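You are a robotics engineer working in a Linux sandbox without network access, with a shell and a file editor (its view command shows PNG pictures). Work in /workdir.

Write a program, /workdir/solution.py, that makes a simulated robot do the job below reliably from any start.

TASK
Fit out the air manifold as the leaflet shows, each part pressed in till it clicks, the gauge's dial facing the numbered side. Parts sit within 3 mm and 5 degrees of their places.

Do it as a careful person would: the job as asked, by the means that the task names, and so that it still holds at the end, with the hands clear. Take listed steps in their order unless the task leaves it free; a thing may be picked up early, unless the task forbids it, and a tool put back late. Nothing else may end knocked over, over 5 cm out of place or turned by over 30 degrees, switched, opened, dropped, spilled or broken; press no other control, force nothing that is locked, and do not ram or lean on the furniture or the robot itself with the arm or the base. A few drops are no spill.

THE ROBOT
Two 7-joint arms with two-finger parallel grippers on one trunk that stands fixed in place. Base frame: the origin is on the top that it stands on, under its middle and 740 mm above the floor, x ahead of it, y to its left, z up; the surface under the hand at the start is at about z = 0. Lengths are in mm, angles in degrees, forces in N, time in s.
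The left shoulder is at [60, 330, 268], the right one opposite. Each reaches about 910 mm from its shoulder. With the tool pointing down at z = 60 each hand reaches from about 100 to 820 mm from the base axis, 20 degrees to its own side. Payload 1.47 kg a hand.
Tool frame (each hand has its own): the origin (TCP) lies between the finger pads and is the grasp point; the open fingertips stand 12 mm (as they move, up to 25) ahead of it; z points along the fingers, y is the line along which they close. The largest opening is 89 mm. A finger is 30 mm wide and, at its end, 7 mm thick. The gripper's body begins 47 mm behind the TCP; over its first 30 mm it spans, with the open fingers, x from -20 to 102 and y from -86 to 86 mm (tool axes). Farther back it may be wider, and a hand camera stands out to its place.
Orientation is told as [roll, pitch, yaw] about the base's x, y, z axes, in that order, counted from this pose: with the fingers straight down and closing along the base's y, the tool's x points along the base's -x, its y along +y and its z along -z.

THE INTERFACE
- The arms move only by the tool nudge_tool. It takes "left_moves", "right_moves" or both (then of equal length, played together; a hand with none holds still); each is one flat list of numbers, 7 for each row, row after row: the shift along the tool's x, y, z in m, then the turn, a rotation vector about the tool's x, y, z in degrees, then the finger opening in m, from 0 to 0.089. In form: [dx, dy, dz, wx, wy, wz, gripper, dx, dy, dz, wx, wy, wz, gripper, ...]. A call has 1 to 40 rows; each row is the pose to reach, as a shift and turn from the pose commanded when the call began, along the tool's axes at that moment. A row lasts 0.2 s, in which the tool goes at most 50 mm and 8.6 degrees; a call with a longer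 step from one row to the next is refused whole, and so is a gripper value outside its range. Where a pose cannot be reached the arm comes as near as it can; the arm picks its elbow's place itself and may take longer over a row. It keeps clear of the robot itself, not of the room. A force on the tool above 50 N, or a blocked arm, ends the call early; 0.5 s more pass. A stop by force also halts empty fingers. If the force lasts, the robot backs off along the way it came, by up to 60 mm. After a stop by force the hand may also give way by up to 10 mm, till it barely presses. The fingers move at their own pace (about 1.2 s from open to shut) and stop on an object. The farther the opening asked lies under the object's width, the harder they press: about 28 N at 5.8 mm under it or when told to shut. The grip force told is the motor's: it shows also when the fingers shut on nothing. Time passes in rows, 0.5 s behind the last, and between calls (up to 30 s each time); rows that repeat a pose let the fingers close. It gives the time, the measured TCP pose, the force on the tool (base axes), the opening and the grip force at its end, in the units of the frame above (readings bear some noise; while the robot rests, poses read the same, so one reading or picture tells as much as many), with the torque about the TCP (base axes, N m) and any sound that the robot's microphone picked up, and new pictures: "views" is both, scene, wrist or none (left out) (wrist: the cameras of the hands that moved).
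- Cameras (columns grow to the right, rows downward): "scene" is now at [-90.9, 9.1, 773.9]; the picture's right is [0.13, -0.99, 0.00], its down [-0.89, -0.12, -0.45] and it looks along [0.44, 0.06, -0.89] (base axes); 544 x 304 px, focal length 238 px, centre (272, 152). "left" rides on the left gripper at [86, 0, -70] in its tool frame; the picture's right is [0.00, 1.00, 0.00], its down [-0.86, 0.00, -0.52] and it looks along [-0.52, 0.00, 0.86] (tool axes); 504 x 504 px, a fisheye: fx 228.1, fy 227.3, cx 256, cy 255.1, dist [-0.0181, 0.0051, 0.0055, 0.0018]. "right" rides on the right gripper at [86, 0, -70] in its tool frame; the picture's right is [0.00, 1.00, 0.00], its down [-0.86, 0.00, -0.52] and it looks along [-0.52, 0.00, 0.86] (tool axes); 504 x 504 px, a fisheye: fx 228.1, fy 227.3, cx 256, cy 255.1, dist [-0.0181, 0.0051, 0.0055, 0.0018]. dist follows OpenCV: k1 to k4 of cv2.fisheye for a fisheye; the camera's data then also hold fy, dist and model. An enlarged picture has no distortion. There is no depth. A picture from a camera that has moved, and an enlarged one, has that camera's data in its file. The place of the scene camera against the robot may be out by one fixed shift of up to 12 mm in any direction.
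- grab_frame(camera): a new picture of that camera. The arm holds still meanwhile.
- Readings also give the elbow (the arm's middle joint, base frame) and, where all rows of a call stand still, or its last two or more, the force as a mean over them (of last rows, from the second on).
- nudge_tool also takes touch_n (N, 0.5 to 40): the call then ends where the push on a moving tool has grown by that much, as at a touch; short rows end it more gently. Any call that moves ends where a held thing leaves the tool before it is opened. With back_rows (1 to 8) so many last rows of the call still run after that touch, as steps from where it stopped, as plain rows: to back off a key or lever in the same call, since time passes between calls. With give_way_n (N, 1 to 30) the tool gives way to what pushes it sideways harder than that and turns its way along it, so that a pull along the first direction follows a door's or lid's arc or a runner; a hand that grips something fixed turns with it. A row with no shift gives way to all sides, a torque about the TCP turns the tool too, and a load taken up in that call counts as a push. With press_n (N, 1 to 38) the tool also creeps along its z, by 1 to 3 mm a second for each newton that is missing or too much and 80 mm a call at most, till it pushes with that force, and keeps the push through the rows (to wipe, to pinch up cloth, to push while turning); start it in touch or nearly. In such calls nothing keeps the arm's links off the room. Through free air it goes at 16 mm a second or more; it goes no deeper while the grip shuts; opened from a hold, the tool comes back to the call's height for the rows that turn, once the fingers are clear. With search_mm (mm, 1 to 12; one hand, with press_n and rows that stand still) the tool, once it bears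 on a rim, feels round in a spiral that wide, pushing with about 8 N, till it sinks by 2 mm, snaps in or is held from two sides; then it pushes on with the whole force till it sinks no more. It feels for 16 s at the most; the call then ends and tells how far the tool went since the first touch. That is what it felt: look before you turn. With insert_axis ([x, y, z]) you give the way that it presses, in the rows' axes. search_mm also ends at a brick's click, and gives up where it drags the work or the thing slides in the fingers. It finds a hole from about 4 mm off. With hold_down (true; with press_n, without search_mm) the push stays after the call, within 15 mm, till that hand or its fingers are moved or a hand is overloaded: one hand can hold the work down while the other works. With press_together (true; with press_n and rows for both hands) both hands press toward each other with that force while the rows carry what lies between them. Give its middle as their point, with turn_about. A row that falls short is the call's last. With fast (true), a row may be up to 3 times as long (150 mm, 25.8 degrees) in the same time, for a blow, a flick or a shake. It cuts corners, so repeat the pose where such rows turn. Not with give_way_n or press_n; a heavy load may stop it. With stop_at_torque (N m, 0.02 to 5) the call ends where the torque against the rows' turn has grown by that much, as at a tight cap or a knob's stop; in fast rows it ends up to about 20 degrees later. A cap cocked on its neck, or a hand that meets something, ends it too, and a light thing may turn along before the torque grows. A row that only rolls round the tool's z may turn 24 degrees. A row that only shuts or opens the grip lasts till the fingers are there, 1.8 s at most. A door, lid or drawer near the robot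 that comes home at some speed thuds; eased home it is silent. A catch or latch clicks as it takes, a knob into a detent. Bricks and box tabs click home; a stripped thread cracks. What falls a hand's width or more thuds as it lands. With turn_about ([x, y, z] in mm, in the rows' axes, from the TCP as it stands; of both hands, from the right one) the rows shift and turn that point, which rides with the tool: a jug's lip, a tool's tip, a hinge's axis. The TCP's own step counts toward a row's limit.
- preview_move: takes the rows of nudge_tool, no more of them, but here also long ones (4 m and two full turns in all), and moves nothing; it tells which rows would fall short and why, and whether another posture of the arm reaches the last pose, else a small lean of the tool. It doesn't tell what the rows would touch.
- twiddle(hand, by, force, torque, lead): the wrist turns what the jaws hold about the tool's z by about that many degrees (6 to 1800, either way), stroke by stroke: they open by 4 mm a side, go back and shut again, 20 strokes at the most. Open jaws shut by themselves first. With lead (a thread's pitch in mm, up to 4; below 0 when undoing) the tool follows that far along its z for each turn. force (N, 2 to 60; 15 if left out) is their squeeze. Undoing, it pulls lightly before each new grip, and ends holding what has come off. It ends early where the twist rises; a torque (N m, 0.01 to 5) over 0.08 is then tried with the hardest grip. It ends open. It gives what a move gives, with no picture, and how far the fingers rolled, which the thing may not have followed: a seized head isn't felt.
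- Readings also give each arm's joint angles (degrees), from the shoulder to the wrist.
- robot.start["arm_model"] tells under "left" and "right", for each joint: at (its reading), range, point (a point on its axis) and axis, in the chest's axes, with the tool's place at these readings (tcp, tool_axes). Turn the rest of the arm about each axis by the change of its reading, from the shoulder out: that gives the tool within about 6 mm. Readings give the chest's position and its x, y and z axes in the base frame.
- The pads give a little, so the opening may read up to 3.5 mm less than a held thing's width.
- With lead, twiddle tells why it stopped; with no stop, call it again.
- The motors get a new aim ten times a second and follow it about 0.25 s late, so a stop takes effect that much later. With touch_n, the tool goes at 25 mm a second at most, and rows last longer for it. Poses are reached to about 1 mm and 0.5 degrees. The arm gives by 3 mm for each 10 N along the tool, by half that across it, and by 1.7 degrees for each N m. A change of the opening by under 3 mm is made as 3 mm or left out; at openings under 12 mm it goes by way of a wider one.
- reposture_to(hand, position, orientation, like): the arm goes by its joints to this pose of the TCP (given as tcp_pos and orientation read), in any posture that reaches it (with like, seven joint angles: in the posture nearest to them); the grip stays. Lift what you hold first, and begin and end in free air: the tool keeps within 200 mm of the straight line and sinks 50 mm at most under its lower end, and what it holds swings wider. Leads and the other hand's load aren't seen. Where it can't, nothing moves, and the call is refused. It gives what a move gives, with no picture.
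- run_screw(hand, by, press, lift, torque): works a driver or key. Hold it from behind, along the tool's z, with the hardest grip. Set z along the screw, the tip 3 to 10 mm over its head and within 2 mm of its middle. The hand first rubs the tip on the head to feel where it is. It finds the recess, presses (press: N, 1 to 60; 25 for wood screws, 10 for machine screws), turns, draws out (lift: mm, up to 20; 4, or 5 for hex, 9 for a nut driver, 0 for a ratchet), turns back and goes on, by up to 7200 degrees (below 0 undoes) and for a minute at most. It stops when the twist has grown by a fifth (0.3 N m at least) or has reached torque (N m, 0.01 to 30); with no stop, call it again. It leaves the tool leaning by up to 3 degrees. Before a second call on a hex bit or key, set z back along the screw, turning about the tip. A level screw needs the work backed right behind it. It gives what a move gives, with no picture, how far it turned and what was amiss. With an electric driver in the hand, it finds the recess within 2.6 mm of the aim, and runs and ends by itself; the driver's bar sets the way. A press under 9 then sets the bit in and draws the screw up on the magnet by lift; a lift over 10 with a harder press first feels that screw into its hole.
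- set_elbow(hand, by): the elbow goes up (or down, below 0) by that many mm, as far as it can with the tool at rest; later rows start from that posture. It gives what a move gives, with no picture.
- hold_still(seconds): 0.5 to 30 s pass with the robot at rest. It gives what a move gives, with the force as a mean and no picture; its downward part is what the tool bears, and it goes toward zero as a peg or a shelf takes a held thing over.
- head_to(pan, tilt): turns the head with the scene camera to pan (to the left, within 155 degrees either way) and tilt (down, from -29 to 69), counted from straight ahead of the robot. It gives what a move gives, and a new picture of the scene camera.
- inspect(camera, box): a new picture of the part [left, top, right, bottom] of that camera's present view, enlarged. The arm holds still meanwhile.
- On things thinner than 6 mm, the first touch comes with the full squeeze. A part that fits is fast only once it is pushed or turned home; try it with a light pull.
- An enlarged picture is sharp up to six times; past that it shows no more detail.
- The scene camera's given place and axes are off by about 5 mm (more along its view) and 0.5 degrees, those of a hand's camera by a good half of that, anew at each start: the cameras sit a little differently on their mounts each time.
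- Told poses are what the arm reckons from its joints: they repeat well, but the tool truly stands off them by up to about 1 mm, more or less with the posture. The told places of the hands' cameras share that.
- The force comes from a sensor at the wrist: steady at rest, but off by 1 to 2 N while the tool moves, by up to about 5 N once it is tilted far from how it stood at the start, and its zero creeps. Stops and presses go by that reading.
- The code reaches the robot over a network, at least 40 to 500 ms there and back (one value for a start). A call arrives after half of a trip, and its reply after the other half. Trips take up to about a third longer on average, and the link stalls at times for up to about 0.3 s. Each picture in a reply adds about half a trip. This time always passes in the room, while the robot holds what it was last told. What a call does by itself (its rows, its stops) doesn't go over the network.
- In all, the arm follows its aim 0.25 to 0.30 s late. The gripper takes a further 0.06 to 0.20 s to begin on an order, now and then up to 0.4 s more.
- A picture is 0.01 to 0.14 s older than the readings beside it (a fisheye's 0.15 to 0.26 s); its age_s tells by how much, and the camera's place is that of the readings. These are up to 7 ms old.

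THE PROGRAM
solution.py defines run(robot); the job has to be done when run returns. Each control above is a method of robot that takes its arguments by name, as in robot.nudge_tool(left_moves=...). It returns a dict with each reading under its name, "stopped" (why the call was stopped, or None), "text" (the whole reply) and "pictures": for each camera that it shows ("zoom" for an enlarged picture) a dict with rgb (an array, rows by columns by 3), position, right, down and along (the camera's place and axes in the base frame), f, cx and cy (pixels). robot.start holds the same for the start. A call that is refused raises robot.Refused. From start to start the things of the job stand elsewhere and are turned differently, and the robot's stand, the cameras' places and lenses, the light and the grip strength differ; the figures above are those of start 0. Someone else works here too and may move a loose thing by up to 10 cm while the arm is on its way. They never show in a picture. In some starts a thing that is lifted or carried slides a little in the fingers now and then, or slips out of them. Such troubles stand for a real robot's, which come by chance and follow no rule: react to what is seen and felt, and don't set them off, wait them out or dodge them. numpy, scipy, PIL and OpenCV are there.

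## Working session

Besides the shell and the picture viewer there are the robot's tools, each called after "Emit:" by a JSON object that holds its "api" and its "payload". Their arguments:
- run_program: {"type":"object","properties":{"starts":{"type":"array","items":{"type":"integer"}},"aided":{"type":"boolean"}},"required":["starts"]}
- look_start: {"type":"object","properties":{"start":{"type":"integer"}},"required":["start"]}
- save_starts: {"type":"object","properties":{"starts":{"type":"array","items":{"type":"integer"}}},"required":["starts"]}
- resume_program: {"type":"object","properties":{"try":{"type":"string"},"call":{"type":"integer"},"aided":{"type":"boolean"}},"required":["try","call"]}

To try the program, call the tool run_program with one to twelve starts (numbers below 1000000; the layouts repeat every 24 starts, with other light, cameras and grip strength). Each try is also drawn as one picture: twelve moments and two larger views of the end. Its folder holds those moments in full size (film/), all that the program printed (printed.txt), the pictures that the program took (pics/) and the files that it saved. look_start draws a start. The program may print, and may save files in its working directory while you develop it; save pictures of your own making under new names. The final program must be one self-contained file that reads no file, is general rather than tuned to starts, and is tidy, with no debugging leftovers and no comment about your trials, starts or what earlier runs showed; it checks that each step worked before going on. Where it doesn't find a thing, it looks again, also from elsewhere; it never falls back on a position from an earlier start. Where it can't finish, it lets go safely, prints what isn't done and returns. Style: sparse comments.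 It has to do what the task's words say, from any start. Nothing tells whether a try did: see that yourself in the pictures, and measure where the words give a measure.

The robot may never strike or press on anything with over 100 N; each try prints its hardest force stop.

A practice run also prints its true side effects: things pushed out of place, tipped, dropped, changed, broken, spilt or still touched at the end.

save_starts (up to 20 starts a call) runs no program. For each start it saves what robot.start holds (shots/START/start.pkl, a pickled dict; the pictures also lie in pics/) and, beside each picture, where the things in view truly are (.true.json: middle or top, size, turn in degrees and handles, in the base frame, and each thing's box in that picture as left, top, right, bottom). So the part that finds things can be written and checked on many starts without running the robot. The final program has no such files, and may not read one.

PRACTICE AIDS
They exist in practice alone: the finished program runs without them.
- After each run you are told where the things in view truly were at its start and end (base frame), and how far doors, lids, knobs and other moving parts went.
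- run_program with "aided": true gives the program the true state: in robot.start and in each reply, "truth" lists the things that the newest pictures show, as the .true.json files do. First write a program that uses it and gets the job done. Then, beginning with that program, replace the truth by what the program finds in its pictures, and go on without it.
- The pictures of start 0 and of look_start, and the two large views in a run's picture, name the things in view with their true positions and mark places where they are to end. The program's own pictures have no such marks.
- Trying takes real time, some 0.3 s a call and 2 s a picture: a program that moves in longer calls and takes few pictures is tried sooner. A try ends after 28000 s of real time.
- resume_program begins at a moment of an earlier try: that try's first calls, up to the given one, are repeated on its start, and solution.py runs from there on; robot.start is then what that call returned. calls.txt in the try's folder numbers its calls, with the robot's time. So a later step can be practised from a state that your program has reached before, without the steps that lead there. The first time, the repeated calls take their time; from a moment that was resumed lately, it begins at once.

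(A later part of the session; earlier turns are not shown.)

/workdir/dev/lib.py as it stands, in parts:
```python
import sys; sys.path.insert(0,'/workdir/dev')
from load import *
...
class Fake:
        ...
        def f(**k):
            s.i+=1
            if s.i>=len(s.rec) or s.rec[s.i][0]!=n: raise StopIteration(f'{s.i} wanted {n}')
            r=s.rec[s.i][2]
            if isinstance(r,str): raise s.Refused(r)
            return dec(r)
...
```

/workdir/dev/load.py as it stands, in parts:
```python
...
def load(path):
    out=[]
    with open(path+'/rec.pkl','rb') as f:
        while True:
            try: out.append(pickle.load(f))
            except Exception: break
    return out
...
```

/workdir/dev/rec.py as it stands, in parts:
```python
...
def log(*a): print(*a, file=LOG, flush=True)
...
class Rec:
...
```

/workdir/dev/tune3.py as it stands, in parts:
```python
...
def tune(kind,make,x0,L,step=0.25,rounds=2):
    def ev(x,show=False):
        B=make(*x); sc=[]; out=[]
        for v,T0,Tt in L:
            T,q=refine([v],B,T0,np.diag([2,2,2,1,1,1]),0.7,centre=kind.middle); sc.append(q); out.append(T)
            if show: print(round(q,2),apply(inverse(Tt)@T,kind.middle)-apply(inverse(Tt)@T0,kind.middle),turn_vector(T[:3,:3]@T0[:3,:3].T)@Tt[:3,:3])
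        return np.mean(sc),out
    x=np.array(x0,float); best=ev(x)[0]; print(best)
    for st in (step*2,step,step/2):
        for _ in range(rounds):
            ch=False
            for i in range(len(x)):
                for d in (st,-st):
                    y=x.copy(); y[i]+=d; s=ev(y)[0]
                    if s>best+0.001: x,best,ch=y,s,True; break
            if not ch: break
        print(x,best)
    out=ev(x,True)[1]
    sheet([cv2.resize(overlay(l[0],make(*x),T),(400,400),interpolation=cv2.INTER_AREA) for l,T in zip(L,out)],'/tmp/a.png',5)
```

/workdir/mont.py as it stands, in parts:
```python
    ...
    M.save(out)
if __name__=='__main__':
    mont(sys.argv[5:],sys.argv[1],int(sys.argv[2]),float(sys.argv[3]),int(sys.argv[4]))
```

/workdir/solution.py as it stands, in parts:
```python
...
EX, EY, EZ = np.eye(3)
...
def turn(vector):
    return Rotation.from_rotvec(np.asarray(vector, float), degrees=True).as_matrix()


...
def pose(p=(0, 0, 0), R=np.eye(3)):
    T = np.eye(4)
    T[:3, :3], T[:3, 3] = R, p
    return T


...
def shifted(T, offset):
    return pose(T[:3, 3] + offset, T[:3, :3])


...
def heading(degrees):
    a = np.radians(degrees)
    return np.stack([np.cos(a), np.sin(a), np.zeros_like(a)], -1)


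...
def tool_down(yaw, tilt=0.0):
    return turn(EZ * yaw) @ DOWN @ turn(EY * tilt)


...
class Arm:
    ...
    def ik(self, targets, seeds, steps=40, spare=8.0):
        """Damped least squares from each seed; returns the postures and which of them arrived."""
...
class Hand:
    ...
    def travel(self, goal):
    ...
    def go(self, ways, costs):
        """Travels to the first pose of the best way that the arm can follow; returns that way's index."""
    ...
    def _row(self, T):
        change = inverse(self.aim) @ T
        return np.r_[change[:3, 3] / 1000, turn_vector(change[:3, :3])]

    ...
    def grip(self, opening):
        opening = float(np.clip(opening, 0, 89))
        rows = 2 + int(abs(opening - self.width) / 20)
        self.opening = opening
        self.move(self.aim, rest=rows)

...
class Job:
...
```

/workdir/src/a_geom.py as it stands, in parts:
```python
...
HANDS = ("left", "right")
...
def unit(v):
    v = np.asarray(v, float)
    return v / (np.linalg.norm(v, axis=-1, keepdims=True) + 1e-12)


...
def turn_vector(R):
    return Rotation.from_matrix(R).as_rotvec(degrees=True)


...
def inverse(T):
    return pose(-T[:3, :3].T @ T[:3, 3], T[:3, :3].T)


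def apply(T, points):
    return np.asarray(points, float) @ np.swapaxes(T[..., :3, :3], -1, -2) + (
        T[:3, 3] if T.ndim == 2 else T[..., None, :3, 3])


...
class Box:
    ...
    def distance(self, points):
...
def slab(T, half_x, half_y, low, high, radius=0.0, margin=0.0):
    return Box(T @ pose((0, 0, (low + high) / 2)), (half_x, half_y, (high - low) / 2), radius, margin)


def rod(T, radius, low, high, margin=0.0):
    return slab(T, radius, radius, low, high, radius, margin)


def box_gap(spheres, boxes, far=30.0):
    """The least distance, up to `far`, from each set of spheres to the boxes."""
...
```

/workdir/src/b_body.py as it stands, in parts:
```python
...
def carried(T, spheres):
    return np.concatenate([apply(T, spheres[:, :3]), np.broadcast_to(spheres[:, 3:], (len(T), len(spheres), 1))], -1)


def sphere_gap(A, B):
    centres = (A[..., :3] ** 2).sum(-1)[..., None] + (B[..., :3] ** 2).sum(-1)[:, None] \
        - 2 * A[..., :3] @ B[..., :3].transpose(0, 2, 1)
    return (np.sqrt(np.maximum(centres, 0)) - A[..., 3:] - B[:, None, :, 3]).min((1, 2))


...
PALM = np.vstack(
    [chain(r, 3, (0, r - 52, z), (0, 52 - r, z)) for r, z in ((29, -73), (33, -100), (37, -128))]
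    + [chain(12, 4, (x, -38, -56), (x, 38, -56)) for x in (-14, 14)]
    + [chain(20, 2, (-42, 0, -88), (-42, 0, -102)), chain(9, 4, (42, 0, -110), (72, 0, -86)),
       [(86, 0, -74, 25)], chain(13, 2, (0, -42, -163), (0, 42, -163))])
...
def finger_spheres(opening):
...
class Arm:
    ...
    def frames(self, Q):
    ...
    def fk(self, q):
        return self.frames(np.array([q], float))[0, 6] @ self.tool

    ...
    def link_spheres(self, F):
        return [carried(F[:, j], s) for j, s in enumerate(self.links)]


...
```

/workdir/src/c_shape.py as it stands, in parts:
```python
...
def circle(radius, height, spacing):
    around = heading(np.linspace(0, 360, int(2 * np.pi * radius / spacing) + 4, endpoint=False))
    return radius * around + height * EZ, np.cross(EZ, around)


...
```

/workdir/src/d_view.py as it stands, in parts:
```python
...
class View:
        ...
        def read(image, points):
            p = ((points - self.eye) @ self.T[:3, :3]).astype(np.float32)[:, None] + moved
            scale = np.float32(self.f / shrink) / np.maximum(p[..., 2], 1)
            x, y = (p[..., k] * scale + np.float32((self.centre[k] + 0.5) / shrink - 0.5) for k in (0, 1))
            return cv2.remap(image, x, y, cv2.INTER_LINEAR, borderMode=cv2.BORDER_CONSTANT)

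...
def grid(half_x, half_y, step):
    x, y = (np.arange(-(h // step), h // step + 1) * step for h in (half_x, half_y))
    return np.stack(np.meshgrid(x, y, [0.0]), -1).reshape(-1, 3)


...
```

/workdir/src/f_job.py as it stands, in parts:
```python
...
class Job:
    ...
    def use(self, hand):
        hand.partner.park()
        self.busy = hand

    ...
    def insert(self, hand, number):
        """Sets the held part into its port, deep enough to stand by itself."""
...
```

```bash
cd /workdir; cat > dev/probe.py <<'E'


import re
def run(robot):
    rec=Rec(robot); job=rec.job=Job(rec); L,R=job.hands; out=[]
    def park(h):
        T=pose((300,h.side*480,380),tool_down(0)); Q,ok=h.arm.ik(T,np.array([[90,-35,-100,110,-30,100,-150.]])); log('park',Q,ok); h.travel(Q[0])
    def probe(h,A,B,tag,opening=0.034):
        up=shifted(A,EZ*max(0,180-A[2,3]))
        rows=[float(v) for T in (up,A,B) for v in (*h._row(T),opening)]
        try: t=robot.preview_move(**{h.name+'_moves':rows})['text']
        except robot.Refused as e: t='REF '+str(e)
        out.append((h.name,tag,up,A,B,h.q.copy(),h.partner.q.copy(),t,opening)); pickle.dump(out,open('probe.pkl','wb'))
    park(L); R.grip(34); L.grip(34)
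    base=np.array([60,330,0.])
    for yaw in (-150,-90,-30,30,90,150):
        try: R.go([[pose((260,170,200),tool_down(yaw))]],[0])
        except Trouble as e: log(e); continue
        for dy in (0,30):
          for z in (10,70,150):
            for d in (-75,-25):
                Rm=tool_down(yaw+dy); probe(R,pose(base+230*heading(d)+z*EZ,Rm),pose(base+z*EZ,Rm),('base',yaw+dy,z,d))
          for z in (10,120):
            for d in (10,60):
                Rm=tool_down(yaw+dy); probe(R,pose(230*heading(d)+z*EZ,Rm),pose(z*EZ,Rm),('trunk',yaw+dy,z,d))
        for tilt,lean in ((30,0),(-30,0),(0,30),(0,-30)):
            Rm=tool_down(yaw,tilt)@turn(EX*lean); probe(R,pose(base+230*heading(-50)+10*EZ,Rm),pose(base+10*EZ,Rm),('tilt',yaw,tilt,lean))
    park(R)
    for yaw in (-150,-90,-30,30,90,150):
        try: L.go([[pose((330,330,200),tool_down(yaw))]],[0])
        except Trouble as e: log(e); continue
        for lean in (0,15,30,45):
            Rm=turn(EY*lean)@tool_down(yaw); probe(L,pose(base+260*EX+10*EZ,Rm),pose(base+10*EZ,Rm),('own',yaw,lean))
    log('done',len(out))
E
cat src/*.py dev/rec.py dev/probe.py > solution.py
```

```text
(no output)
```

Emit:
{"api": "run_program", "payload": {"starts": [0], "aided": true}}

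```text
start 0: the program ran to its end; ended at 156 s after 193 calls; force stops 0; side effects: none; picture: runs/024_start0/film.png
truly, at the start (base frame, mm): red manifold block middle [325.0, 78.0, 19.0], turned -90.0 degrees; large brass cartridge middle [62.0, 116.0, 12.0], turned 179.0 degrees; blue release collet middle [103.0, -56.0, 9.0], turned -129.0 degrees; large brass cartridge middle [435.0, 51.0, 12.0], turned 80.0 degrees; blue release collet middle [249.0, -248.0, 9.0], turned 31.0 degrees; small brass cartridge middle [186.0, 288.0, 12.0], turned 177.0 degrees; orange release collet middle [120.0, 207.0, 9.0], turned -18.0 degrees; large brass cartridge middle [538.0, 312.0, 12.0], turned -25.0 degrees; blue release collet middle [393.0, -37.0, 9.0], turned 138.0 degrees; small brass cartridge middle [430.0, 101.0, 12.0], turned -32.0 degrees; orange release collet middle [167.0, 86.0, 9.0], turned 77.0 degrees; push-in hose tail middle [259.0, -49.0, 9.0], turned -134.0 degrees; push-in hose tail middle [443.0, -18.0, 9.0], turned -12.0 degrees; yellow blanking stopper middle [409.0, -147.0, 10.0], turned -91.0 degrees; sintered bronze silencer middle [230.0, 360.0, 8.0], turned -82.0 degrees; black pressure gauge middle [382.0, -221.0, 10.0], turned -51.0 degrees
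truly, at the end (base frame, mm): red manifold block middle [325.0, 78.0, 19.0], turned -90.0 degrees; large brass cartridge middle [62.0, 116.0, 12.0], turned 179.0 degrees; blue release collet middle [103.0, -56.0, 9.0], turned -129.0 degrees; large brass cartridge middle [435.0, 51.0, 12.0], turned 80.0 degrees; blue release collet middle [249.0, -248.0, 9.0], turned 31.0 degrees; small brass cartridge middle [186.0, 288.0, 12.0], turned 177.0 degrees; orange release collet middle [120.0, 207.0, 9.0], turned -18.0 degrees; large brass cartridge middle [538.0, 312.0, 12.0], turned -25.0 degrees; blue release collet middle [393.0, -37.0, 9.0], turned 138.0 degrees; small brass cartridge middle [430.0, 101.0, 12.0], turned -32.0 degrees; orange release collet middle [167.0, 86.0, 9.0], turned 77.0 degrees; push-in hose tail middle [259.0, -49.0, 9.0], turned -134.0 degrees; push-in hose tail middle [443.0, -18.0, 9.0], turned -12.0 degrees; yellow blanking stopper middle [409.0, -147.0, 10.0], turned -91.0 degrees; sintered bronze silencer middle [230.0, 360.0, 8.0], turned -82.0 degrees; black pressure gauge middle [382.0, -221.0, 10.0], turned -51.0 degrees
```

```bash
cd /workdir; cat runs/024_start0/log.txt | cut -c1-200; cat > dev/probe_an.py <<'E'
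import sys,re; sys.path.insert(0,'/workdir/dev')
from lib import *
def samples(run):
    rec=load(run); job=Job(Fake(rec)); P=pickle.load(open(run+'/probe.pkl','rb')); out=[]
    for name,tag,up,A,B,q,pq,t,op in P:
        h=job.hands[HANDS.index(name)]
        rows=re.findall(r'row (\d+): ([^;]*); short by ([\d.]+) mm and ([\d.]+)',t)
        if len(rows)!=1 or rows[0][0]!='3': out.append((h,tag,None,None,pq,t[:200],op)); continue
        T=shifted(B,unit(A[:3,3]-B[:3,3])*float(rows[0][2])); Q=q[None]; T0=h.arm.fk(q)
        for a,b in ((T0,up),(up,A),(A,T)):
            d=inverse(a)@b
            for s in np.linspace(0,1,8)[1:]: Q,ok=h.arm.ik(a@pose(d[:3,3]*s,turn(turn_vector(d[:3,:3])*s)),Q,spare=0)
        out.append((h,tag,T,Q[0],pq,rows[0][1]+f' {rows[0][2]} {rows[0][3]}',op))
    return job,out
if __name__=='__main__':
    job,S=samples('runs/024_start0')
    print(pickle.load(open('runs/024_start0/probe.pkl','rb'))[0][-2])
    for h,tag,T,q,pq,t,op in S[:32]:
        print(tag,t[:150])
E
python3 dev/probe_an.py
```

```text
park [[  46.9  -60.1  -37.5  120.5  -34.1  109.9 -167. ]] [ True]
park [[  46.9  -60.2  -37.5  120.5  -34.2  109.9 -167. ]] [ True]
done 168
right hand would fall short: row 3 (row 3: the arm would meet the robot's body; short by 132.0 mm and 0.0 degrees; no clear posture reaches the last pose from here)
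('base', -150, 10, -75) the arm would meet the robot's body 132.0 0.0
('base', -150, 10, -25) the arm would meet the robot's body 138.0 0.0
('base', -150, 70, -75) the arm would meet the robot's body 129.0 0.0
('base', -150, 70, -25) the arm would meet the robot's body 125.0 0.0
('base', -150, 150, -75) the arm would meet the other arm 132.0 0.0
('base', -150, 150, -25) the arm would meet the other arm 124.0 0.0
('trunk', -150, 10, 10) the arm would meet the robot's body 91.0 0.0
('trunk', -150, 10, 60) the arm would meet the robot's body 88.0 0.0
('trunk', -150, 120, 10) the arm would meet the robot's body 49.0 0.0
('trunk', -150, 120, 60) the arm would meet the robot's body 60.0 0.0
('base', -120, 10, -75) the arm would meet the robot's body 135.0 0.0
('base', -120, 10, -25) the arm would meet the robot's body 151.0 0.0
('base', -120, 70, -75) the arm would meet the other arm 121.0 0.0
('base', -120, 70, -25) the arm would meet the robot's body 139.0 0.0
('base', -120, 150, -75) the arm would meet the other arm 132.0 0.0
('base', -120, 150, -25) the arm would meet the other arm 139.0 0.0
('trunk', -120, 10, 10) the arm would meet the robot's body 92.0 0.0
('trunk', -120, 10, 60) the arm would meet the robot's body 89.0 0.0
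('trunk', -120, 120, 10) the arm would meet the robot's body 53.0 0.0
('trunk', -120, 120, 60) the arm would meet the robot's body 60.0 0.0
('tilt', -150, 30, 0) the arm would meet the robot's body 147.0 0.0
('tilt', -150, -30, 0) the arm would meet the robot's body 141.0 0.0
('tilt', -150, 0, 30) the arm would meet the robot's body 114.0 0.0
('tilt', -150, 0, -30) right hand would fall short: row 2, 3 (row 2: the arm would meet the other arm; short by 62.0 mm and 0.0 degrees; no clear posture reaches the last po
('base', -90, 10, -75) the arm would meet the robot's body 177.0 0.0
('base', -90, 10, -25) the arm would meet the robot's body 141.0 0.0
('base', -90, 70, -75) the arm would meet the robot's body 170.0 0.0
('base', -90, 70, -25) the arm would meet the robot's body 126.0 0.0
('base', -90, 150, -75) the arm would meet the other arm 161.0 0.0
('base', -90, 150, -25) the arm would meet the other arm 131.0 0.0
('trunk', -90, 10, 10) the arm would meet the robot's body 114.0 0.0
('trunk', -90, 10, 60) right hand would fall short: row 1, 2, 3 (row 1: the arm would meet the other arm; short by 30.0 mm and 0.0 degrees; no clear posture reaches the last
```

```bash
cd /workdir; python3 - <<'E'
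exec(open('dev/probe_an.py').read().split("if __name__")[0])
job,S=samples('runs/024_start0')
for h,tag,T,q,pq,t,op in S:
    if T is None or tag[0]=='trunk' : continue
    L=h.arm.link_spheres(h.arm.frames(q[None])); 
    L+= [carried(T[None],PALM),carried(T[None],finger_spheres(34))]
    tr=np.array([box_gap(a,job.room.trunk,200)[0] for a in L[4:]])
    base=np.array([60,330,0.])
    if 'body' in t and (tag[2]==10 or tag[0]!='base'):
        print(tag,t[19:],tr.round(),'axis in tool',apply(inverse(T),base).round())
print([ (tag,t[30:130]) for h,tag,T,q,pq,t,op in S if tag[0]=='own' and T is None])
E
```

```text
('base', -150, 10, -75) the robot's body 132.0 0.0 [105  45  32  27] axis in tool [  34. -128.   10.]
('base', -150, 10, -25) the robot's body 138.0 0.0 [148  51  40  42] axis in tool [ -79. -113.   10.]
('base', -120, 10, -75) the robot's body 135.0 0.0 [106  48  24  44] axis in tool [ 95. -95.  10.]
('base', -120, 10, -25) the robot's body 151.0 0.0 [160  64  49  44] axis in tool [ -13. -150.   10.]
('tilt', -150, 30, 0) the robot's body 147.0 0.0 [101  69  46  37] axis in tool [ -27. -145.   -4.]
('tilt', -150, -30, 0) the robot's body 141.0 0.0 [181  90  49  43] axis in tool [ -16. -139.   21.]
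('tilt', -150, 0, 30) the robot's body 114.0 0.0 [89 84 48 15] axis in tool [-20. -92.  65.]
('base', -90, 10, -75) the robot's body 177.0 0.0 [114  86  24  94] axis in tool [171. -46.  10.]
('base', -90, 10, -25) the robot's body 141.0 0.0 [153  54  41  40] axis in tool [  60. -128.   10.]
('base', -60, 10, -75) the robot's body 171.0 0.0 [115  84  18  88] axis in tool [165.  44.  10.]
('base', -60, 10, -25) the robot's body 161.0 0.0 [171  74  31  72] axis in tool [132. -92.  10.]
('tilt', -90, 30, 0) the robot's body 114.0 0.0 [60 62 16 16] axis in tool [ 71. -73.  52.]
('tilt', -90, 0, 30) the robot's body 108.0 0.0 [187  89  34  14] axis in tool [ 83. -55.  43.]
('tilt', -90, 0, -30) the robot's body 195.0 0.0 [106  63  36  84] axis in tool [ 149. -114.  -54.]
('base', -30, 10, -75) the robot's body 134.0 0.0 [120  47  23  43] axis in tool [95. 95. 10.]
('base', -30, 10, -25) the robot's body 188.0 0.0 [196 101  30 108] axis in tool [187. -16.  10.]
('base', 0, 10, -75) the robot's body 140.0 0.0 [122  53  40  35] axis in tool [ 36. 135.  10.]
('base', 0, 10, -25) the robot's body 170.0 0.0 [181  83  27  84] axis in tool [154.  72.  10.]
('tilt', -30, 30, 0) the robot's body 116.0 0.0 [157 112   9  22] axis in tool [89. 40. 63.]
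('tilt', -30, 0, 30) the robot's body 200.0 0.0 [188 101  34 111] axis in tool [188.  64. -26.]
('tilt', -30, 0, -30) the robot's body 127.0 0.0 [144  89  15  41] axis in tool [119.  33.  30.]
('base', 30, 10, -75) the robot's body 132.0 0.0 [128  45  32  27] axis in tool [-34. 128.  10.]
('base', 30, 10, -25) the robot's body 138.0 0.0 [153  51  40  42] axis in tool [ 79. 113.  10.]
('base', 60, 10, -75) the robot's body 119.0 0.0 [130  32  25  29] axis in tool [-84.  84.  10.]
('base', 60, 10, -25) the robot's body 151.0 0.0 [166  64  49  44] axis in tool [ 13. 150.  10.]
('tilt', 30, 30, 0) the robot's body 141.0 0.0 [189  90  49  43] axis in tool [ 16. 139.  21.]
('tilt', 30, -30, 0) the robot's body 147.0 0.0 [119  69  46  37] axis in tool [ 27. 145.  -4.]
('tilt', 30, 0, -30) the robot's body 114.0 0.0 [99 90 48 15] axis in tool [20. 92. 65.]
('base', 90, 10, -25) the robot's body 141.0 0.0 [163  54  41  40] axis in tool [-60. 128.  10.]
('tilt', 90, 30, 0) the robot's body 171.0 0.0 [120  25  24  59] axis in tool [-118.  110.  -57.]
('tilt', 90, -30, 0) the robot's body 91.0 0.0 [171  79  29  -2] axis in tool [-55.  58.  44.]
('tilt', 90, 0, -30) the robot's body 101.0 0.0 [200  82  28   7] axis in tool [-77.  51.  41.]
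('base', 150, 10, -25) the robot's body 137.0 0.0 [158  50  28  57] axis in tool [-136.   12.   10.]
('base', 180, 10, -75) the robot's body 140.0 0.0 [144  53  40  35] axis in tool [ -36. -135.   10.]
('base', 180, 10, -25) the robot's body 135.0 0.0 [156  48  31  49] axis in tool [-122.  -57.   10.]
('tilt', 150, -30, 0) the robot's body 91.0 0.0 [199  87  31   0] axis in tool [-69. -31.  51.]
('tilt', 150, 0, 30) the robot's body 101.0 0.0 [142  66  27  16] axis in tool [-95. -25.  26.]
('tilt', 150, 0, -30) the robot's body 148.0 0.0 [154  56  30  62] axis in tool [-139.  -49.  -17.]
('own', -150, 0) the robot's body 183.0 0.0 [41 37 81 95] axis in tool [-158.  -91.   10.]
('own', -150, 15) the robot's body 120.0 0.0 [54 49 42 28] axis in tool [-98. -57.  41.]
('own', -150, 30) the robot's body 99.0 0.0 [93 85 44  3] axis in tool [-70. -40.  58.]
('own', -150, 45) the robot's body 96.0 0.0 [147 130  57   0] axis in tool [-53. -30.  75.]
('own', -90, 0) the robot's body 183.0 0.0 [41 37 81 74] axis in tool [   0. -183.   10.]
('own', -90, 15) the robot's body 141.0 0.0 [69 63 60 46] axis in tool [   0. -134.   46.]
('own', -90, 30) the robot's body 125.0 0.0 [113 106  61  28] axis in tool [   0. -103.   71.]
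('own', -90, 45) the robot's body 106.0 0.0 [160 140  60   8] axis in tool [  0. -68.  82.]
('own', -30, 15) the robot's body 141.0 0.0 [68 63 26 49] axis in tool [116. -67.  46.]
('own', -30, 30) the robot's body 109.0 0.0 [96 90 20 13] axis in tool [ 77. -45.  63.]
('own', -30, 45) the robot's body 96.0 0.0 [136 130  32   0] axis in tool [ 53. -30.  75.]
('own', 30, 0) the robot's body 195.0 0.0 [104  54  56 107] axis in tool [169.  97.  10.]
('own', 30, 30) the robot's body 103.0 0.0 [109  89  15   7] axis in tool [73. 42. 60.]
('own', 30, 45) the robot's body 96.0 0.0 [144 130  33   0] axis in tool [53. 30. 75.]
('own', 90, 0) the robot's body 180.0 0.0 [39 36 78 71] axis in tool [  0. 180.  10.]
('own', 90, 15) the robot's body 149.0 0.0 [80 72 68 54] axis in tool [  0. 141.  48.]
('own', 90, 30) the robot's body 121.0 0.0 [113 106  58  24] axis in tool [  0. 100.  69.]
('own', 90, 45) the robot's body 106.0 0.0 [157 140  60   8] axis in tool [ 0. 68. 82.]
('own', 150, 0) the robot's body 183.0 0.0 [41 37 81 95] axis in tool [-158.   91.   10.]
('own', 150, 30) the robot's body 114.0 0.0 [104  97  59  18] axis in tool [-81.  47.  66.]
('own', 150, 45) the robot's body 96.0 0.0 [148 130  57   0] axis in tool [-53.  30.  75.]
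[]
```

```bash
cd /workdir; python3 - <<'E'
s=open('dev/probe.py').read()
i=s.index("    park(L);")
s=s[:i]+'''    rng=np.random.default_rng(0)
    def park(h): h.travel(np.array([100,-35,-100,110,-35,100,-150.]))
    park(L); R.grip(34); L.grip(34)
    base=np.array([60,330,0.])
    def one(h,centre,d,yaw,tag,op=0.034):
        lean=rng.choice([0,0,15,30,45]); Rm=turn(np.cross(EZ,heading(d+rng.uniform(-50,50)))*lean)@tool_down(yaw+rng.uniform(-25,25))
        z=rng.choice([4,10,16,16,40,80,140])-Rm[2,2]*24
        probe(h,pose(centre+220*heading(d)+z*EZ,Rm),pose(centre+z*EZ,Rm),(tag,yaw,lean,d),op)
    for yaw in (-150,-90,-30,30,90,150):
        try: R.go([[pose((260,170,200),tool_down(yaw))]],[0])
        except Trouble as e: log(e); continue
        if yaw==-150:
            for op in (0,0.034,0.06,0.089):
                Rm=tool_down(yaw+30); probe(R,pose(base+230*heading(-25)+30*EZ,Rm),pose(base+30*EZ,Rm),('op',op),op)
            R.grip(0); probe(R,pose(base+230*heading(-25)+30*EZ,Rm),pose(base+30*EZ,Rm),('op0',op),0); R.grip(34)
        for k in range(45): one(R,base,rng.uniform(-100,10),yaw,'base')
        for k in range(25): one(R,np.zeros(3),rng.uniform(-70,70),yaw,'trunk')
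    park(R)
    for yaw in (-150,-90,-30,30,90,150):
        try: L.go([[pose((330,330,200),tool_down(yaw))]],[0])
        except Trouble as e: log(e); continue
        for k in range(25): one(L,base,rng.uniform(-60,90),yaw,'own')
    log('done',len(out))
'''
open('dev/probe.py','w').write(s)
E
cat src/*.py dev/rec.py dev/probe.py > solution.py
```

```text
(no output)
```

Emit:
{"api": "run_program", "payload": {"starts": [0]}}

```text
start 0: the program ran to its end; ended at 377 s after 605 calls; force stops 0; side effects: none; picture: runs/025_start0/film.png
truly, at the start (base frame, mm): red manifold block middle [325.0, 78.0, 19.0], turned -90.0 degrees; large brass cartridge middle [62.0, 116.0, 12.0], turned 179.0 degrees; blue release collet middle [103.0, -56.0, 9.0], turned -129.0 degrees; large brass cartridge middle [435.0, 51.0, 12.0], turned 80.0 degrees; blue release collet middle [249.0, -248.0, 9.0], turned 31.0 degrees; small brass cartridge middle [186.0, 288.0, 12.0], turned 177.0 degrees; orange release collet middle [120.0, 207.0, 9.0], turned -18.0 degrees; large brass cartridge middle [538.0, 312.0, 12.0], turned -25.0 degrees; blue release collet middle [393.0, -37.0, 9.0], turned 138.0 degrees; small brass cartridge middle [430.0, 101.0, 12.0], turned -32.0 degrees; orange release collet middle [167.0, 86.0, 9.0], turned 77.0 degrees; push-in hose tail middle [259.0, -49.0, 9.0], turned -134.0 degrees; push-in hose tail middle [443.0, -18.0, 9.0], turned -12.0 degrees; yellow blanking stopper middle [409.0, -147.0, 10.0], turned -91.0 degrees; sintered bronze silencer middle [230.0, 360.0, 8.0], turned -82.0 degrees; black pressure gauge middle [382.0, -221.0, 10.0], turned -51.0 degrees
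truly, at the end (base frame, mm): red manifold block middle [325.0, 78.0, 19.0], turned -90.0 degrees; large brass cartridge middle [62.0, 116.0, 12.0], turned 179.0 degrees; blue release collet middle [103.0, -56.0, 9.0], turned -129.0 degrees; large brass cartridge middle [435.0, 51.0, 12.0], turned 80.0 degrees; blue release collet middle [249.0, -248.0, 9.0], turned 31.0 degrees; small brass cartridge middle [186.0, 288.0, 12.0], turned 177.0 degrees; orange release collet middle [120.0, 207.0, 9.0], turned -18.0 degrees; large brass cartridge middle [538.0, 312.0, 12.0], turned -25.0 degrees; blue release collet middle [393.0, -37.0, 9.0], turned 138.0 degrees; small brass cartridge middle [430.0, 101.0, 12.0], turned -32.0 degrees; orange release collet middle [167.0, 86.0, 9.0], turned 77.0 degrees; push-in hose tail middle [259.0, -49.0, 9.0], turned -134.0 degrees; push-in hose tail middle [443.0, -18.0, 9.0], turned -12.0 degrees; yellow blanking stopper middle [409.0, -147.0, 10.0], turned -91.0 degrees; sintered bronze silencer middle [230.0, 360.0, 8.0], turned -82.0 degrees; black pressure gauge middle [382.0, -221.0, 10.0], turned -51.0 degrees
```

```bash
cd /workdir; cat runs/025_start0/log.txt | cut -c1-200;  python3 - <<'E'
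exec(open('dev/probe_an.py').read().split("if __name__")[0])
job,S=samples('runs/025_start0'); _,S0=samples('runs/024_start0')
for s in S[:5]: print(s[1],s[5][:100])
D=[]
for h,tag,T,q,pq,t,op in S[5:]+S0:
    if T is None: continue
    L=h.arm.link_spheres(h.arm.frames(q[None])); 
    D.append(dict(hand=h.name,tag=tag[0],T=T,q=q,pq=pq,why=t,link=[box_gap(a,job.room.trunk,200)[0] for a in L[2:]],F=h.arm.frames(q[None])[0]))
pickle.dump(D,open('/tmp/D.pkl','wb'))
import collections
print(collections.Counter((d['tag'],' '.join(d['why'].split()[:-2])) for d in D))
print(collections.Counter(float(d['why'].split()[-2]) for d in D if d['tag']=='base').most_common(12))
E
```

```text
done 575
('op', 0) the arm would meet the robot's body 151.0 0.0
('op', 0.034) the arm would meet the robot's body 151.0 0.0
('op', 0.06) the arm would meet the robot's body 151.0 0.0
('op', 0.089) the arm would meet the robot's body 151.0 0.0
('op0', 0.089) the arm would meet the robot's body 135.0 0.0
Counter({('base', "the arm would meet the robot's body"): 208, ('trunk', "the arm would meet the robot's body"): 150, ('own', "the arm would meet the robot's body"): 128, ('base', 'the arm would meet the other arm'): 84, ('own', 'joint 4 at its end (1 is at the shoulder)'): 24, ('tilt', "the arm would meet the robot's body"): 18, ('own', 'joint 2, 4 at its end (1 is at the shoulder)'): 12, ('own', 'joint 4, 7 at its end (1 is at the shoulder)'): 6, ('tilt', 'the arm would meet the other arm'): 4})
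[(132.0, 15), (117.0, 11), (113.0, 11), (131.0, 11), (111.0, 10), (107.0, 10), (124.0, 10), (135.0, 10), (129.0, 9), (121.0, 8), (110.0, 7), (126.0, 7)]
```

```bash
cd /workdir; cat > dev/fitc.py <<'E'
import sys; sys.path.insert(0,'/workdir/dev')
from lib import *
D=pickle.load(open('/tmp/D.pkl','rb')); job=Job(Fake(load('runs/025_start0')))
B=[d for d in D if d['tag'] in('base','own','tilt') and 'body' in d['why']]
def groups(d):
    h=job.hands[HANDS.index(d['hand'])]; L=h.arm.link_spheres(d['F'][None]); f=finger_spheres(34); n=len(f)//2; k=np.arange(len(f))%n
    G=dict(tip=f[k<14],pad=f[(k>=14)&(k<n-6)],back=f[(k>=n-6)&(k<n-3)],knuckle=f[k>=n-3],palm=PALM[:19],cam=PALM[19:24],flange=PALM[24:])
    G={k:carried(d['T'][None],s)[0] for k,s in G.items()}; G['l6']=L[5][0]; G['l5']=L[4][0]; return G
Gs=[groups(d) for d in B]; names=list(Gs[0]); A={k:np.array([g[k] for g in Gs]) for k in names}
def gaps(x,model):
    if model=='box': boxes=[slab(pose((60+x[0],330,0)),x[1],x[2],0,x[3],abs(x[4]))]
    if model=='two': boxes=[rod(pose((60+x[0],330,0)),x[1],0,x[3]),rod(pose((60+x[0],330,0)),x[2],0,x[4])]
    if model=='cone':
        return np.array([(np.hypot(A[k][...,0]-60-x[0],A[k][...,1]-330)-(x[1]+(x[2]-x[1])*np.clip(A[k][...,2]/x[3],0,1))-A[k][...,3]+np.maximum(0,A[k][...,2]-x[3]-x[4])).min(1) for k in names]).T
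    return np.array([box_gap(A[k],boxes,200) for k in names]).T
for model,x0 in (('box',[0,63,63,155,30]),('box',[0,63,63,155,60]),('two',[0,47,64,200,20]),('cone',[0,64,47,155,30])):
    def res(x): return np.r_[(gaps(x,model)-x[5:]).min(1),(x[5:]-15)*0.03]
    r=least_squares(res,np.r_[x0,[15]*len(names)],loss='soft_l1',f_scale=2); e=res(r.x)[:len(B)]
    print(model,r.x[:5].round(),dict(zip(names,r.x[5:].round())),'rms',e.std().round(1),np.percentile(e,(2,16,84,98)).round(1),np.bincount((gaps(r.x,model)-r.x[5:]).argmin(1)))
E
python3 dev/fitc.py
```

```text
box [  0.  63.  63. 155.  30.] {'tip': np.float64(4.0), 'pad': np.float64(-7.0), 'back': np.float64(1.0), 'knuckle': np.float64(10.0), 'palm': np.float64(-5.0), 'cam': np.float64(-1.0), 'flange': np.float64(12.0), 'l6': np.float64(40.0), 'l5': np.float64(15.0)} rms 16.2 [-13.   -7.   13.   51.6] [130   0   0 104   5  66   0  49]
box [  0.  63.  63. 155.  60.] {'tip': np.float64(10.0), 'pad': np.float64(8.0), 'back': np.float64(20.0), 'knuckle': np.float64(17.0), 'palm': np.float64(3.0), 'cam': np.float64(4.0), 'flange': np.float64(15.0), 'l6': np.float64(43.0), 'l5': np.float64(15.0)} rms 15.8 [-11.   -6.9  10.5  52.1] [70  0 78 95  9 60  0 42]
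two [  0.  47.  64. 200.  20.] {'tip': np.float64(13.0), 'pad': np.float64(13.0), 'back': np.float64(15.0), 'knuckle': np.float64(36.0), 'palm': np.float64(24.0), 'cam': np.float64(20.0), 'flange': np.float64(15.0), 'l6': np.float64(47.0), 'l5': np.float64(15.0)} rms 12.8 [-13.8  -8.5  11.2  26.2] [ 91   0   0 144   9  62   0  48]
cone [ 11.  53.  42. 257.  36.] {'tip': np.float64(18.0), 'pad': np.float64(12.0), 'back': np.float64(15.0), 'knuckle': np.float64(27.0), 'palm': np.float64(13.0), 'cam': np.float64(14.0), 'flange': np.float64(16.0), 'l6': np.float64(10.0), 'l5': np.float64(2.0)} rms 11.2 [-10.9  -5.8   5.4  20.2] [116   0   0 131  19  65   1  22]
```

```bash
cd /workdir; sed -i 's/boxes,200)/boxes,200.)/; s/dict(zip(names,r.x\[5:\].round()))/*[f"{n}={v:.0f}" for n,v in zip(names,r.x[5:])]/' dev/fitc.py; python3 dev/fitc.py; python3 - <<'E'
import pickle,numpy as np
D=pickle.load(open('/tmp/D.pkl','rb'))
import matplotlib; matplotlib.use('Agg'); import matplotlib.pyplot as plt
fig,ax=plt.subplots(1,2,figsize=(12,6))
for d in D:
    T=d['T']
    if d['tag'] in('base','own') and 'body' in d['why'] and T[2,2]<-0.999 and max(d['link'][2:])>0:
        p=T[:3,:3].T@(np.array([60,330,T[2,3]])-T[:3,3])
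        ax[0].scatter(p[0],abs(p[1]),c=[T[2,3]],vmin=20,vmax=170,marker='o' if d['tag']=='base' else 'x')
    if d['tag']=='trunk' and T[2,2]<-0.999:
        p=T[:3,:3].T@(np.array([0,0,T[2,3]])-T[:3,3])
        ax[1].scatter(p[0],abs(p[1]),c=[T[2,3]],vmin=20,vmax=170)
for a in ax: a.set_aspect(1); a.grid()
plt.savefig('/tmp/a.png',dpi=75,bbox_inches='tight')
E
```

```text
box [  2.  33.  24. 277.  21.] tip=15 pad=44 back=51 knuckle=50 palm=35 cam=36 flange=15 l6=26 l5=20 rms 11.1 [-12.3  -5.8   5.5  20.4] [  0  77  47 117  19  71   0  20   3]
box [  3.  43.  34. 271.  29.] tip=16 pad=34 back=16 knuckle=41 palm=24 cam=25 flange=7 l6=18 l5=13 rms 11.1 [-13.1  -5.9   5.2  19. ] [  0 105   0 136  19  71   0  22   1]
two [ 11.  50.  49. 274.  22.] tip=17 pad=-15 back=26 knuckle=26 palm=10 cam=11 flange=13 l6=3 l5=-1 rms 11.1 [-11.8  -5.9   5.6  18.5] [ 76   0  47 119  19  70   1  21   1]
cone [ 11.  53.  42. 257.  36.] tip=18 pad=12 back=15 knuckle=27 palm=13 cam=14 flange=16 l6=10 l5=2 rms 11.2 [-10.9  -5.8   5.4  20.2] [116   0   0 131  19  65   1  22]Traceback (most recent call last):
  File "<stdin>", line 3, in <module>
ModuleNotFoundError: No module named 'matplotlib'
```

```bash
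cd /workdir; python3 - <<'E'
import pickle,numpy as np,cv2
D=pickle.load(open('/tmp/D.pkl','rb'))
im=np.full((900,1200,3),255,'u1')
def P(x,y,k): return (int(550+x*2.2),int(430+440*k-y*2.2))
for k in (0,1):
    for g in range(-200,201,50): cv2.line(im,P(g,0,k),P(g,190,k),(220,220,220)); cv2.line(im,P(-200,abs(g),k),P(200,abs(g),k),(220,220,220))
for d in D:
    T=d['T']
    if T[2,2]>-0.999 or 'body' not in d['why']: continue
    k=d['tag']=='trunk'; c=np.array([0,0,T[2,3]]) if k else np.array([60,330,T[2,3]])
    p=T[:3,:3].T@(c-T[:3,3]); v=T[:3,3]-c
    col=(0,0,255) if T[2,3]<30 else (0,150,0) if T[2,3]<45 else (255,0,0) if T[2,3]<110 else (0,0,0)
    cv2.circle(im,P(p[0],abs(p[1]),k),3,col,1 if d['tag']=='own' else -1); cv2.putText(im,f"{np.degrees(np.arctan2(v[1],v[0])):.0f}",P(p[0]+2,abs(p[1]),k),0,0.35,col)
cv2.imwrite('/tmp/a.png',im)
E
```

```text
(no output)
```

View /tmp/a.png

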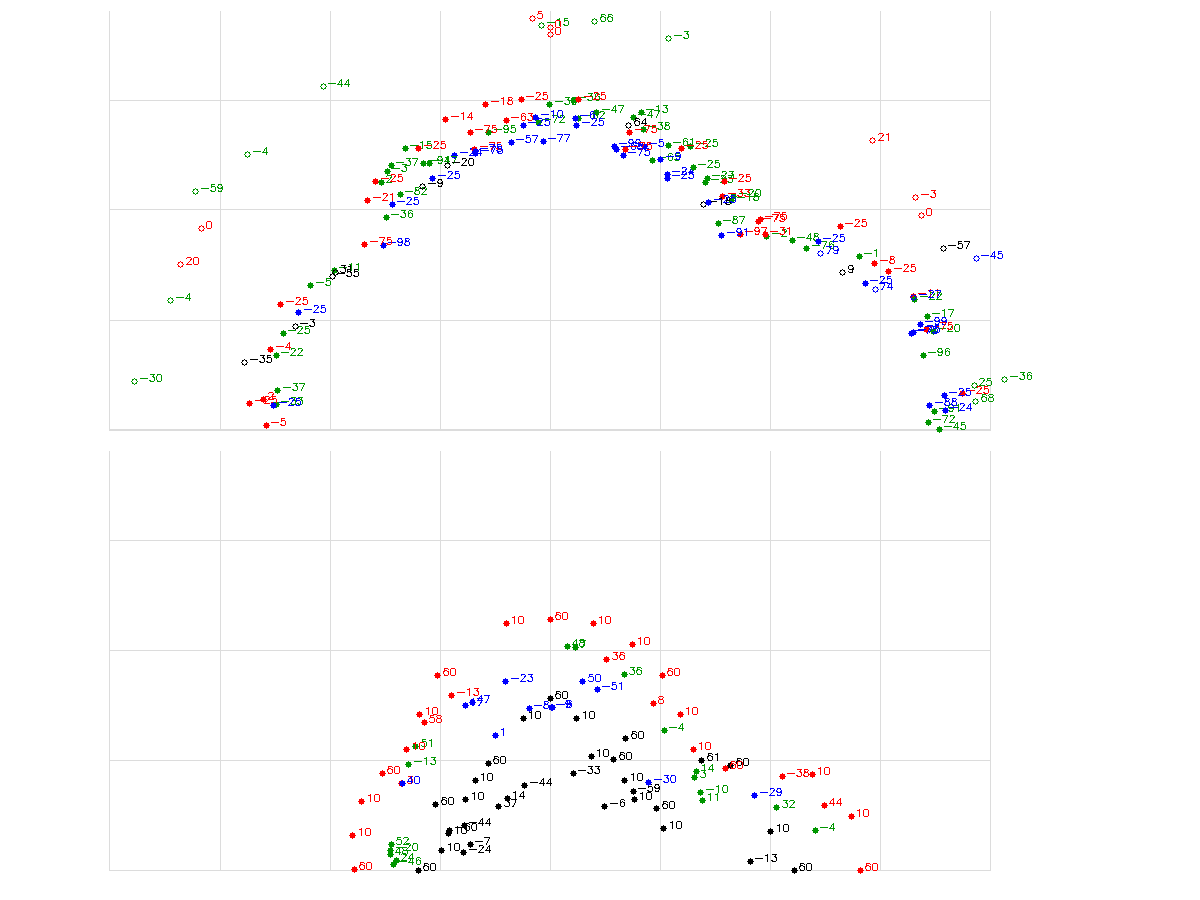

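```bash
cd /workdir; cat > dev/fitc.py <<'E'
import sys; sys.path.insert(0,'/workdir/dev')
from lib import *
D=pickle.load(open('/tmp/D.pkl','rb')); job=Job(Fake(load('runs/025_start0')))
B=[d for d in D if d['tag'] in('base','own','tilt') and 'body' in d['why'] and min(d['link'])>48]
C=[d for d in D if d['tag']=='trunk' and 'body' in d['why'] and min(d['link'])>30]
TB=np.array([d['T'] for d in B]); TC=np.array([d['T'] for d in C]); print(len(B),len(C))
S0=np.array([(0,20,20,5),(0,45,-45,15),(-35,0,-90,15),(86,0,-74,15),(0,20,-128,35),(0,25,-10,10)],float)
def tool(x):
    s=x.reshape(-1,4); return np.vstack([s,s*(1,-1,1,1)])
def gb(x,s):
    P=carried(TB,s); z=P[...,2]; r=np.interp(z,[0,50,100,150,200],x[2:7])
    return (np.hypot(P[...,0]-60-x[0],P[...,1]-330-x[1])-r-P[...,3])
def gc(x,s):
    lean=pose((-10+x[3],0,110),turn(EY*-13.4))
    boxes=[rod(pose(),x[0],0,x[1]),slab(pose((-28,0,0)),100+x[2],36+x[6],88,112,8),slab(lean,27+x[4],19+x[5],-10,640)]
    P=carried(TC,s); return np.array([b.distance(P[...,:3])-P[...,3] for b in boxes])
x0=np.r_[0,0,75,70,65,65,65, 51,90,0,0,0,0,0, S0.ravel()]
def res(x):
    s=tool(x[14:]); return np.r_[gb(x[:7],s).min(1),gc(x[7:14],s).min((0,2)),(x-x0)*0.05]
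best=None; rng=np.random.default_rng(0)
for k in range(6):
    r=least_squares(res,x0+rng.normal(0,5,len(x0)),loss='soft_l1',f_scale=2)
    if best is None or r.cost<best.cost: best=r
x=best.x; e=res(x); s=tool(x[14:])
print(x[:7].round(),x[7:14].round()); print(x[14:].reshape(-1,4).round())
for ee in (e[:len(B)],e[len(B):len(B)+len(C)]): print(ee.std().round(1),np.percentile(ee,(2,16,84,98)).round(1))
print(np.bincount(gb(x[:7],s).argmin(1)%6),np.bincount(gc(x[7:14],s).min(2).argmin(0)))
for d,ee in zip(B,e):
    if abs(ee)>12: print(d['tag'],round(ee),d['T'][:3,3].round(),d['T'][:3,2],np.round(d['link']))
E
python3 dev/fitc.py
```

```text
300 126
[ 12.   1.  79. 100.  92.  86.  82.] [74. 95. 36. 10. 10. 20. 27.]
[[   1.   16.   14.   -6.]
 [  -1.   54.  -47.  -11.]
 [-105.   27. -130.  -56.]
 [  90.    0.  -83.   -5.]
 [  -3.    9. -127.   25.]
 [  -1.   17.  -28.   -3.]]
10.3 [-7.  -3.5  4.4 43.7]
3.4 [-8.7 -2.8  2.3  5.9]
[119 100  11  57   5   8] [66 38 22]
own 41 [246. 321.  40.] [ 0.  0. -1.] [ 88 134  66  62]
own 35 [238. 284.  40.] [ 0.  0. -1.] [120 119  65  61]
own 36 [246. 346.  28.] [ 0.  0. -1.] [ 83 163  57  53]
own 46 [207. 182. 104.] [ 0.  0. -1.] [143  91 103 133]
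own 26 [227. 207.  40.] [ 0.  0. -1.] [155  81  80  80]
own 44 [136. 501.  34.] [ 0.  0. -1.] [159 176  62  57]
own 42 [168. 165. 164.] [ 0.  0. -1.] [135 116 114 153]
own 14 [183. 379.  37.] [-0.5   0.05 -0.87] [163 200 126 120]
own 48 [245. 399.  28.] [ 0.  0. -1.] [121 191  63  58]
own 33 [257. 318.  28.] [ 0.  0. -1.] [200 193 111  66]
own 62 [159. 163.  40.] [ 0.  0. -1.] [184 168  70  68]
own 55 [195. 201.  40.] [ 0.  0. -1.] [195 174  67  62]
own 14 [132. 510.  40.] [ 0.  0. -1.] [171 189 118  74]
own 35 [242. 317.  40.] [ 0.  0. -1.] [ 69 104  64  61]
own 13 [171. 426.  33.] [-0.25 -0.05 -0.97] [160 200  96  84]
own 21 [191. 409.  39.] [-0.26  0.04 -0.97] [149 200 100  88]
own 48 [224. 234.  40.] [ 0.  0. -1.] [191 148  68  64]
own 57 [245. 316.  40.] [ 0.  0. -1.] [ 93 132  66  62]
own 15 [180. 330.  10.] [-0.26  0.   -0.97] [ 61 130  54  49]
own 25 [255. 330.  10.] [ 0.  0. -1.] [200 190 104  54]
own 16 [174. 330.  10.] [-0.5   0.   -0.87] [200 200 104  97]
```

```bash
cd /workdir; cat > dev/fitc.py <<'E'
import sys; sys.path.insert(0,'/workdir/dev')
from lib import *
D=pickle.load(open('/tmp/D.pkl','rb')); job=Job(Fake(load('runs/025_start0')))
B=[d for d in D if 'body' in d['why'] and min(d['link'])>48 and (d['tag'] in('base','tilt') or d['tag']=='own' and d['T'][2,2]>-0.9)]
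C=[d for d in D if d['tag']=='trunk' and 'body' in d['why'] and min(d['link'])>30]
s=np.vstack([PALM,finger_spheres(34)])
PB=carried(np.array([d['T'] for d in B]),s); PC=carried(np.array([d['T'] for d in C]),s); print(len(B),len(C))
def gap(P,boxes): return np.array([b.distance(P[...,:3])-P[...,3] for b in boxes])
def gb(x): 
    f=pose((60+x[0],330,0)); return gap(PB,[rod(f,0,x[1],x[2],x[3]),rod(f,x[4],0,200)])
def gc(x):
    lean=pose((-10,0,110),turn(EY*-13.4))
    return gap(PC,[rod(pose(),51,0,90,x[0]),slab(pose((-28,0,0)),100,36,88,112,8,x[1]),slab(lean,27,19,-10,640,0,x[2])])
for g,x0 in ((gb,[10,50,60,80,65]),(gc,[10,10,10])):
    r=least_squares(lambda x:g(x).min((0,2)),np.array(x0,float),loss='soft_l1',f_scale=2); e=r.fun
    print(r.x.round(),e.std().round(1),np.percentile(e,(2,16,84,98)).round(1),np.bincount(g(r.x).min(2).argmin(0)))
    k=g(r.x).min(0).argmin(1)
    for a,b,n in ((0,19,'palm'),(19,24,'cam'),(24,26,'fl'),(26,200,'fing')):
        m=(k>=a)&(k<b); print('  ',n,m.sum(),e[m].mean().round(1),e[m].std().round(1))
    kk=(k-26)%40
    for a,b,n in ((0,14,'tip'),(14,34,'pad'),(34,37,'back'),(37,40,'kn')):
        m=(k>=26)&(kk>=a)&(kk<b); print('  ',n,m.sum(),e[m].mean().round(1),e[m].std().round(1))
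# arm against arm and own links
for d in D:
    h=job.hands[HANDS.index(d['hand'])]
    L=h.arm.link_spheres(d['F'][None])+[carried(d['T'][None],s)]
    P=h.partner.arm.link_spheres(h.partner.arm.frames(d['pq'][None])) if 'other' in d['why'] else L[:2]
    G=np.array([[sphere_gap(a,b)[0] for b in P] for a in L[4:]]); d['g']=G.min(); d['k']=np.unravel_index(G.argmin(),G.shape)
print('other',np.percentile([d['g'] for d in D if 'other' in d['why']],(2,16,50,84,98)).round())
print('own',sorted((int(d['g']),int(d['k'][0]),int(d['k'][1]),int(min(d['link']))) for d in D if d['tag']=='own' and 'body' in d['why'] and d['T'][2,2]<-0.99 and d['T'][2,3]<50))
E
python3 dev/fitc.py 2>&1 | grep -v -i "warn\|ret = \|return\|arrmean"
```

```text
  m=(k>=a)&(k<b); print('  ',n,m.sum(),e[m].mean().round(1),e[m].std().round(1))
256 126
[13. 68. 54. 79. 60.] 5.0 [-9.3 -5.   5.2  9.6] [176  80]
   palm 16 -2.7 3.9
   cam 49 -4.6 4.5
   fl 0 nan nan
   fing 191 1.4 4.4
   tip 89 -0.5 4.0
   pad 17 -0.7 1.7
   back 6 4.1 5.4
   kn 79 3.7 3.9
[ -2. -34.  -4.] 6.7 [-17.8  -6.7   6.2   8.6] [95  0 31]
   palm 26 -2.3 4.8
   cam 21 -8.4 7.5
   fl 0 nan nan
   fing 79 1.7 5.1
   tip 56 2.3 5.2
   pad 1 5.9 0.0
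   back 3 0.3 0.0
   kn 19 -0.0 4.9
other [ 6. 10. 18. 25. 30.]
own [(-48, 0, 1, 36), (-36, 0, 1, 37), (-36, 0, 1, 37), (-36, 0, 1, 37), (-36, 0, 1, 61), (-36, 0, 1, 80), (-35, 0, 1, 46), (-34, 0, 1, 68), (-29, 0, 1, 61), (-24, 0, 1, 53), (-23, 0, 1, 57), (-23, 0, 1, 62), (-22, 0, 1, 62), (-19, 0, 1, 62), (-19, 0, 1, 64), (-6, 0, 1, 58), (27, 1, 0, 54), (27, 1, 0, 74), (27, 1, 0, 74), (28, 1, 0, 66)]
```

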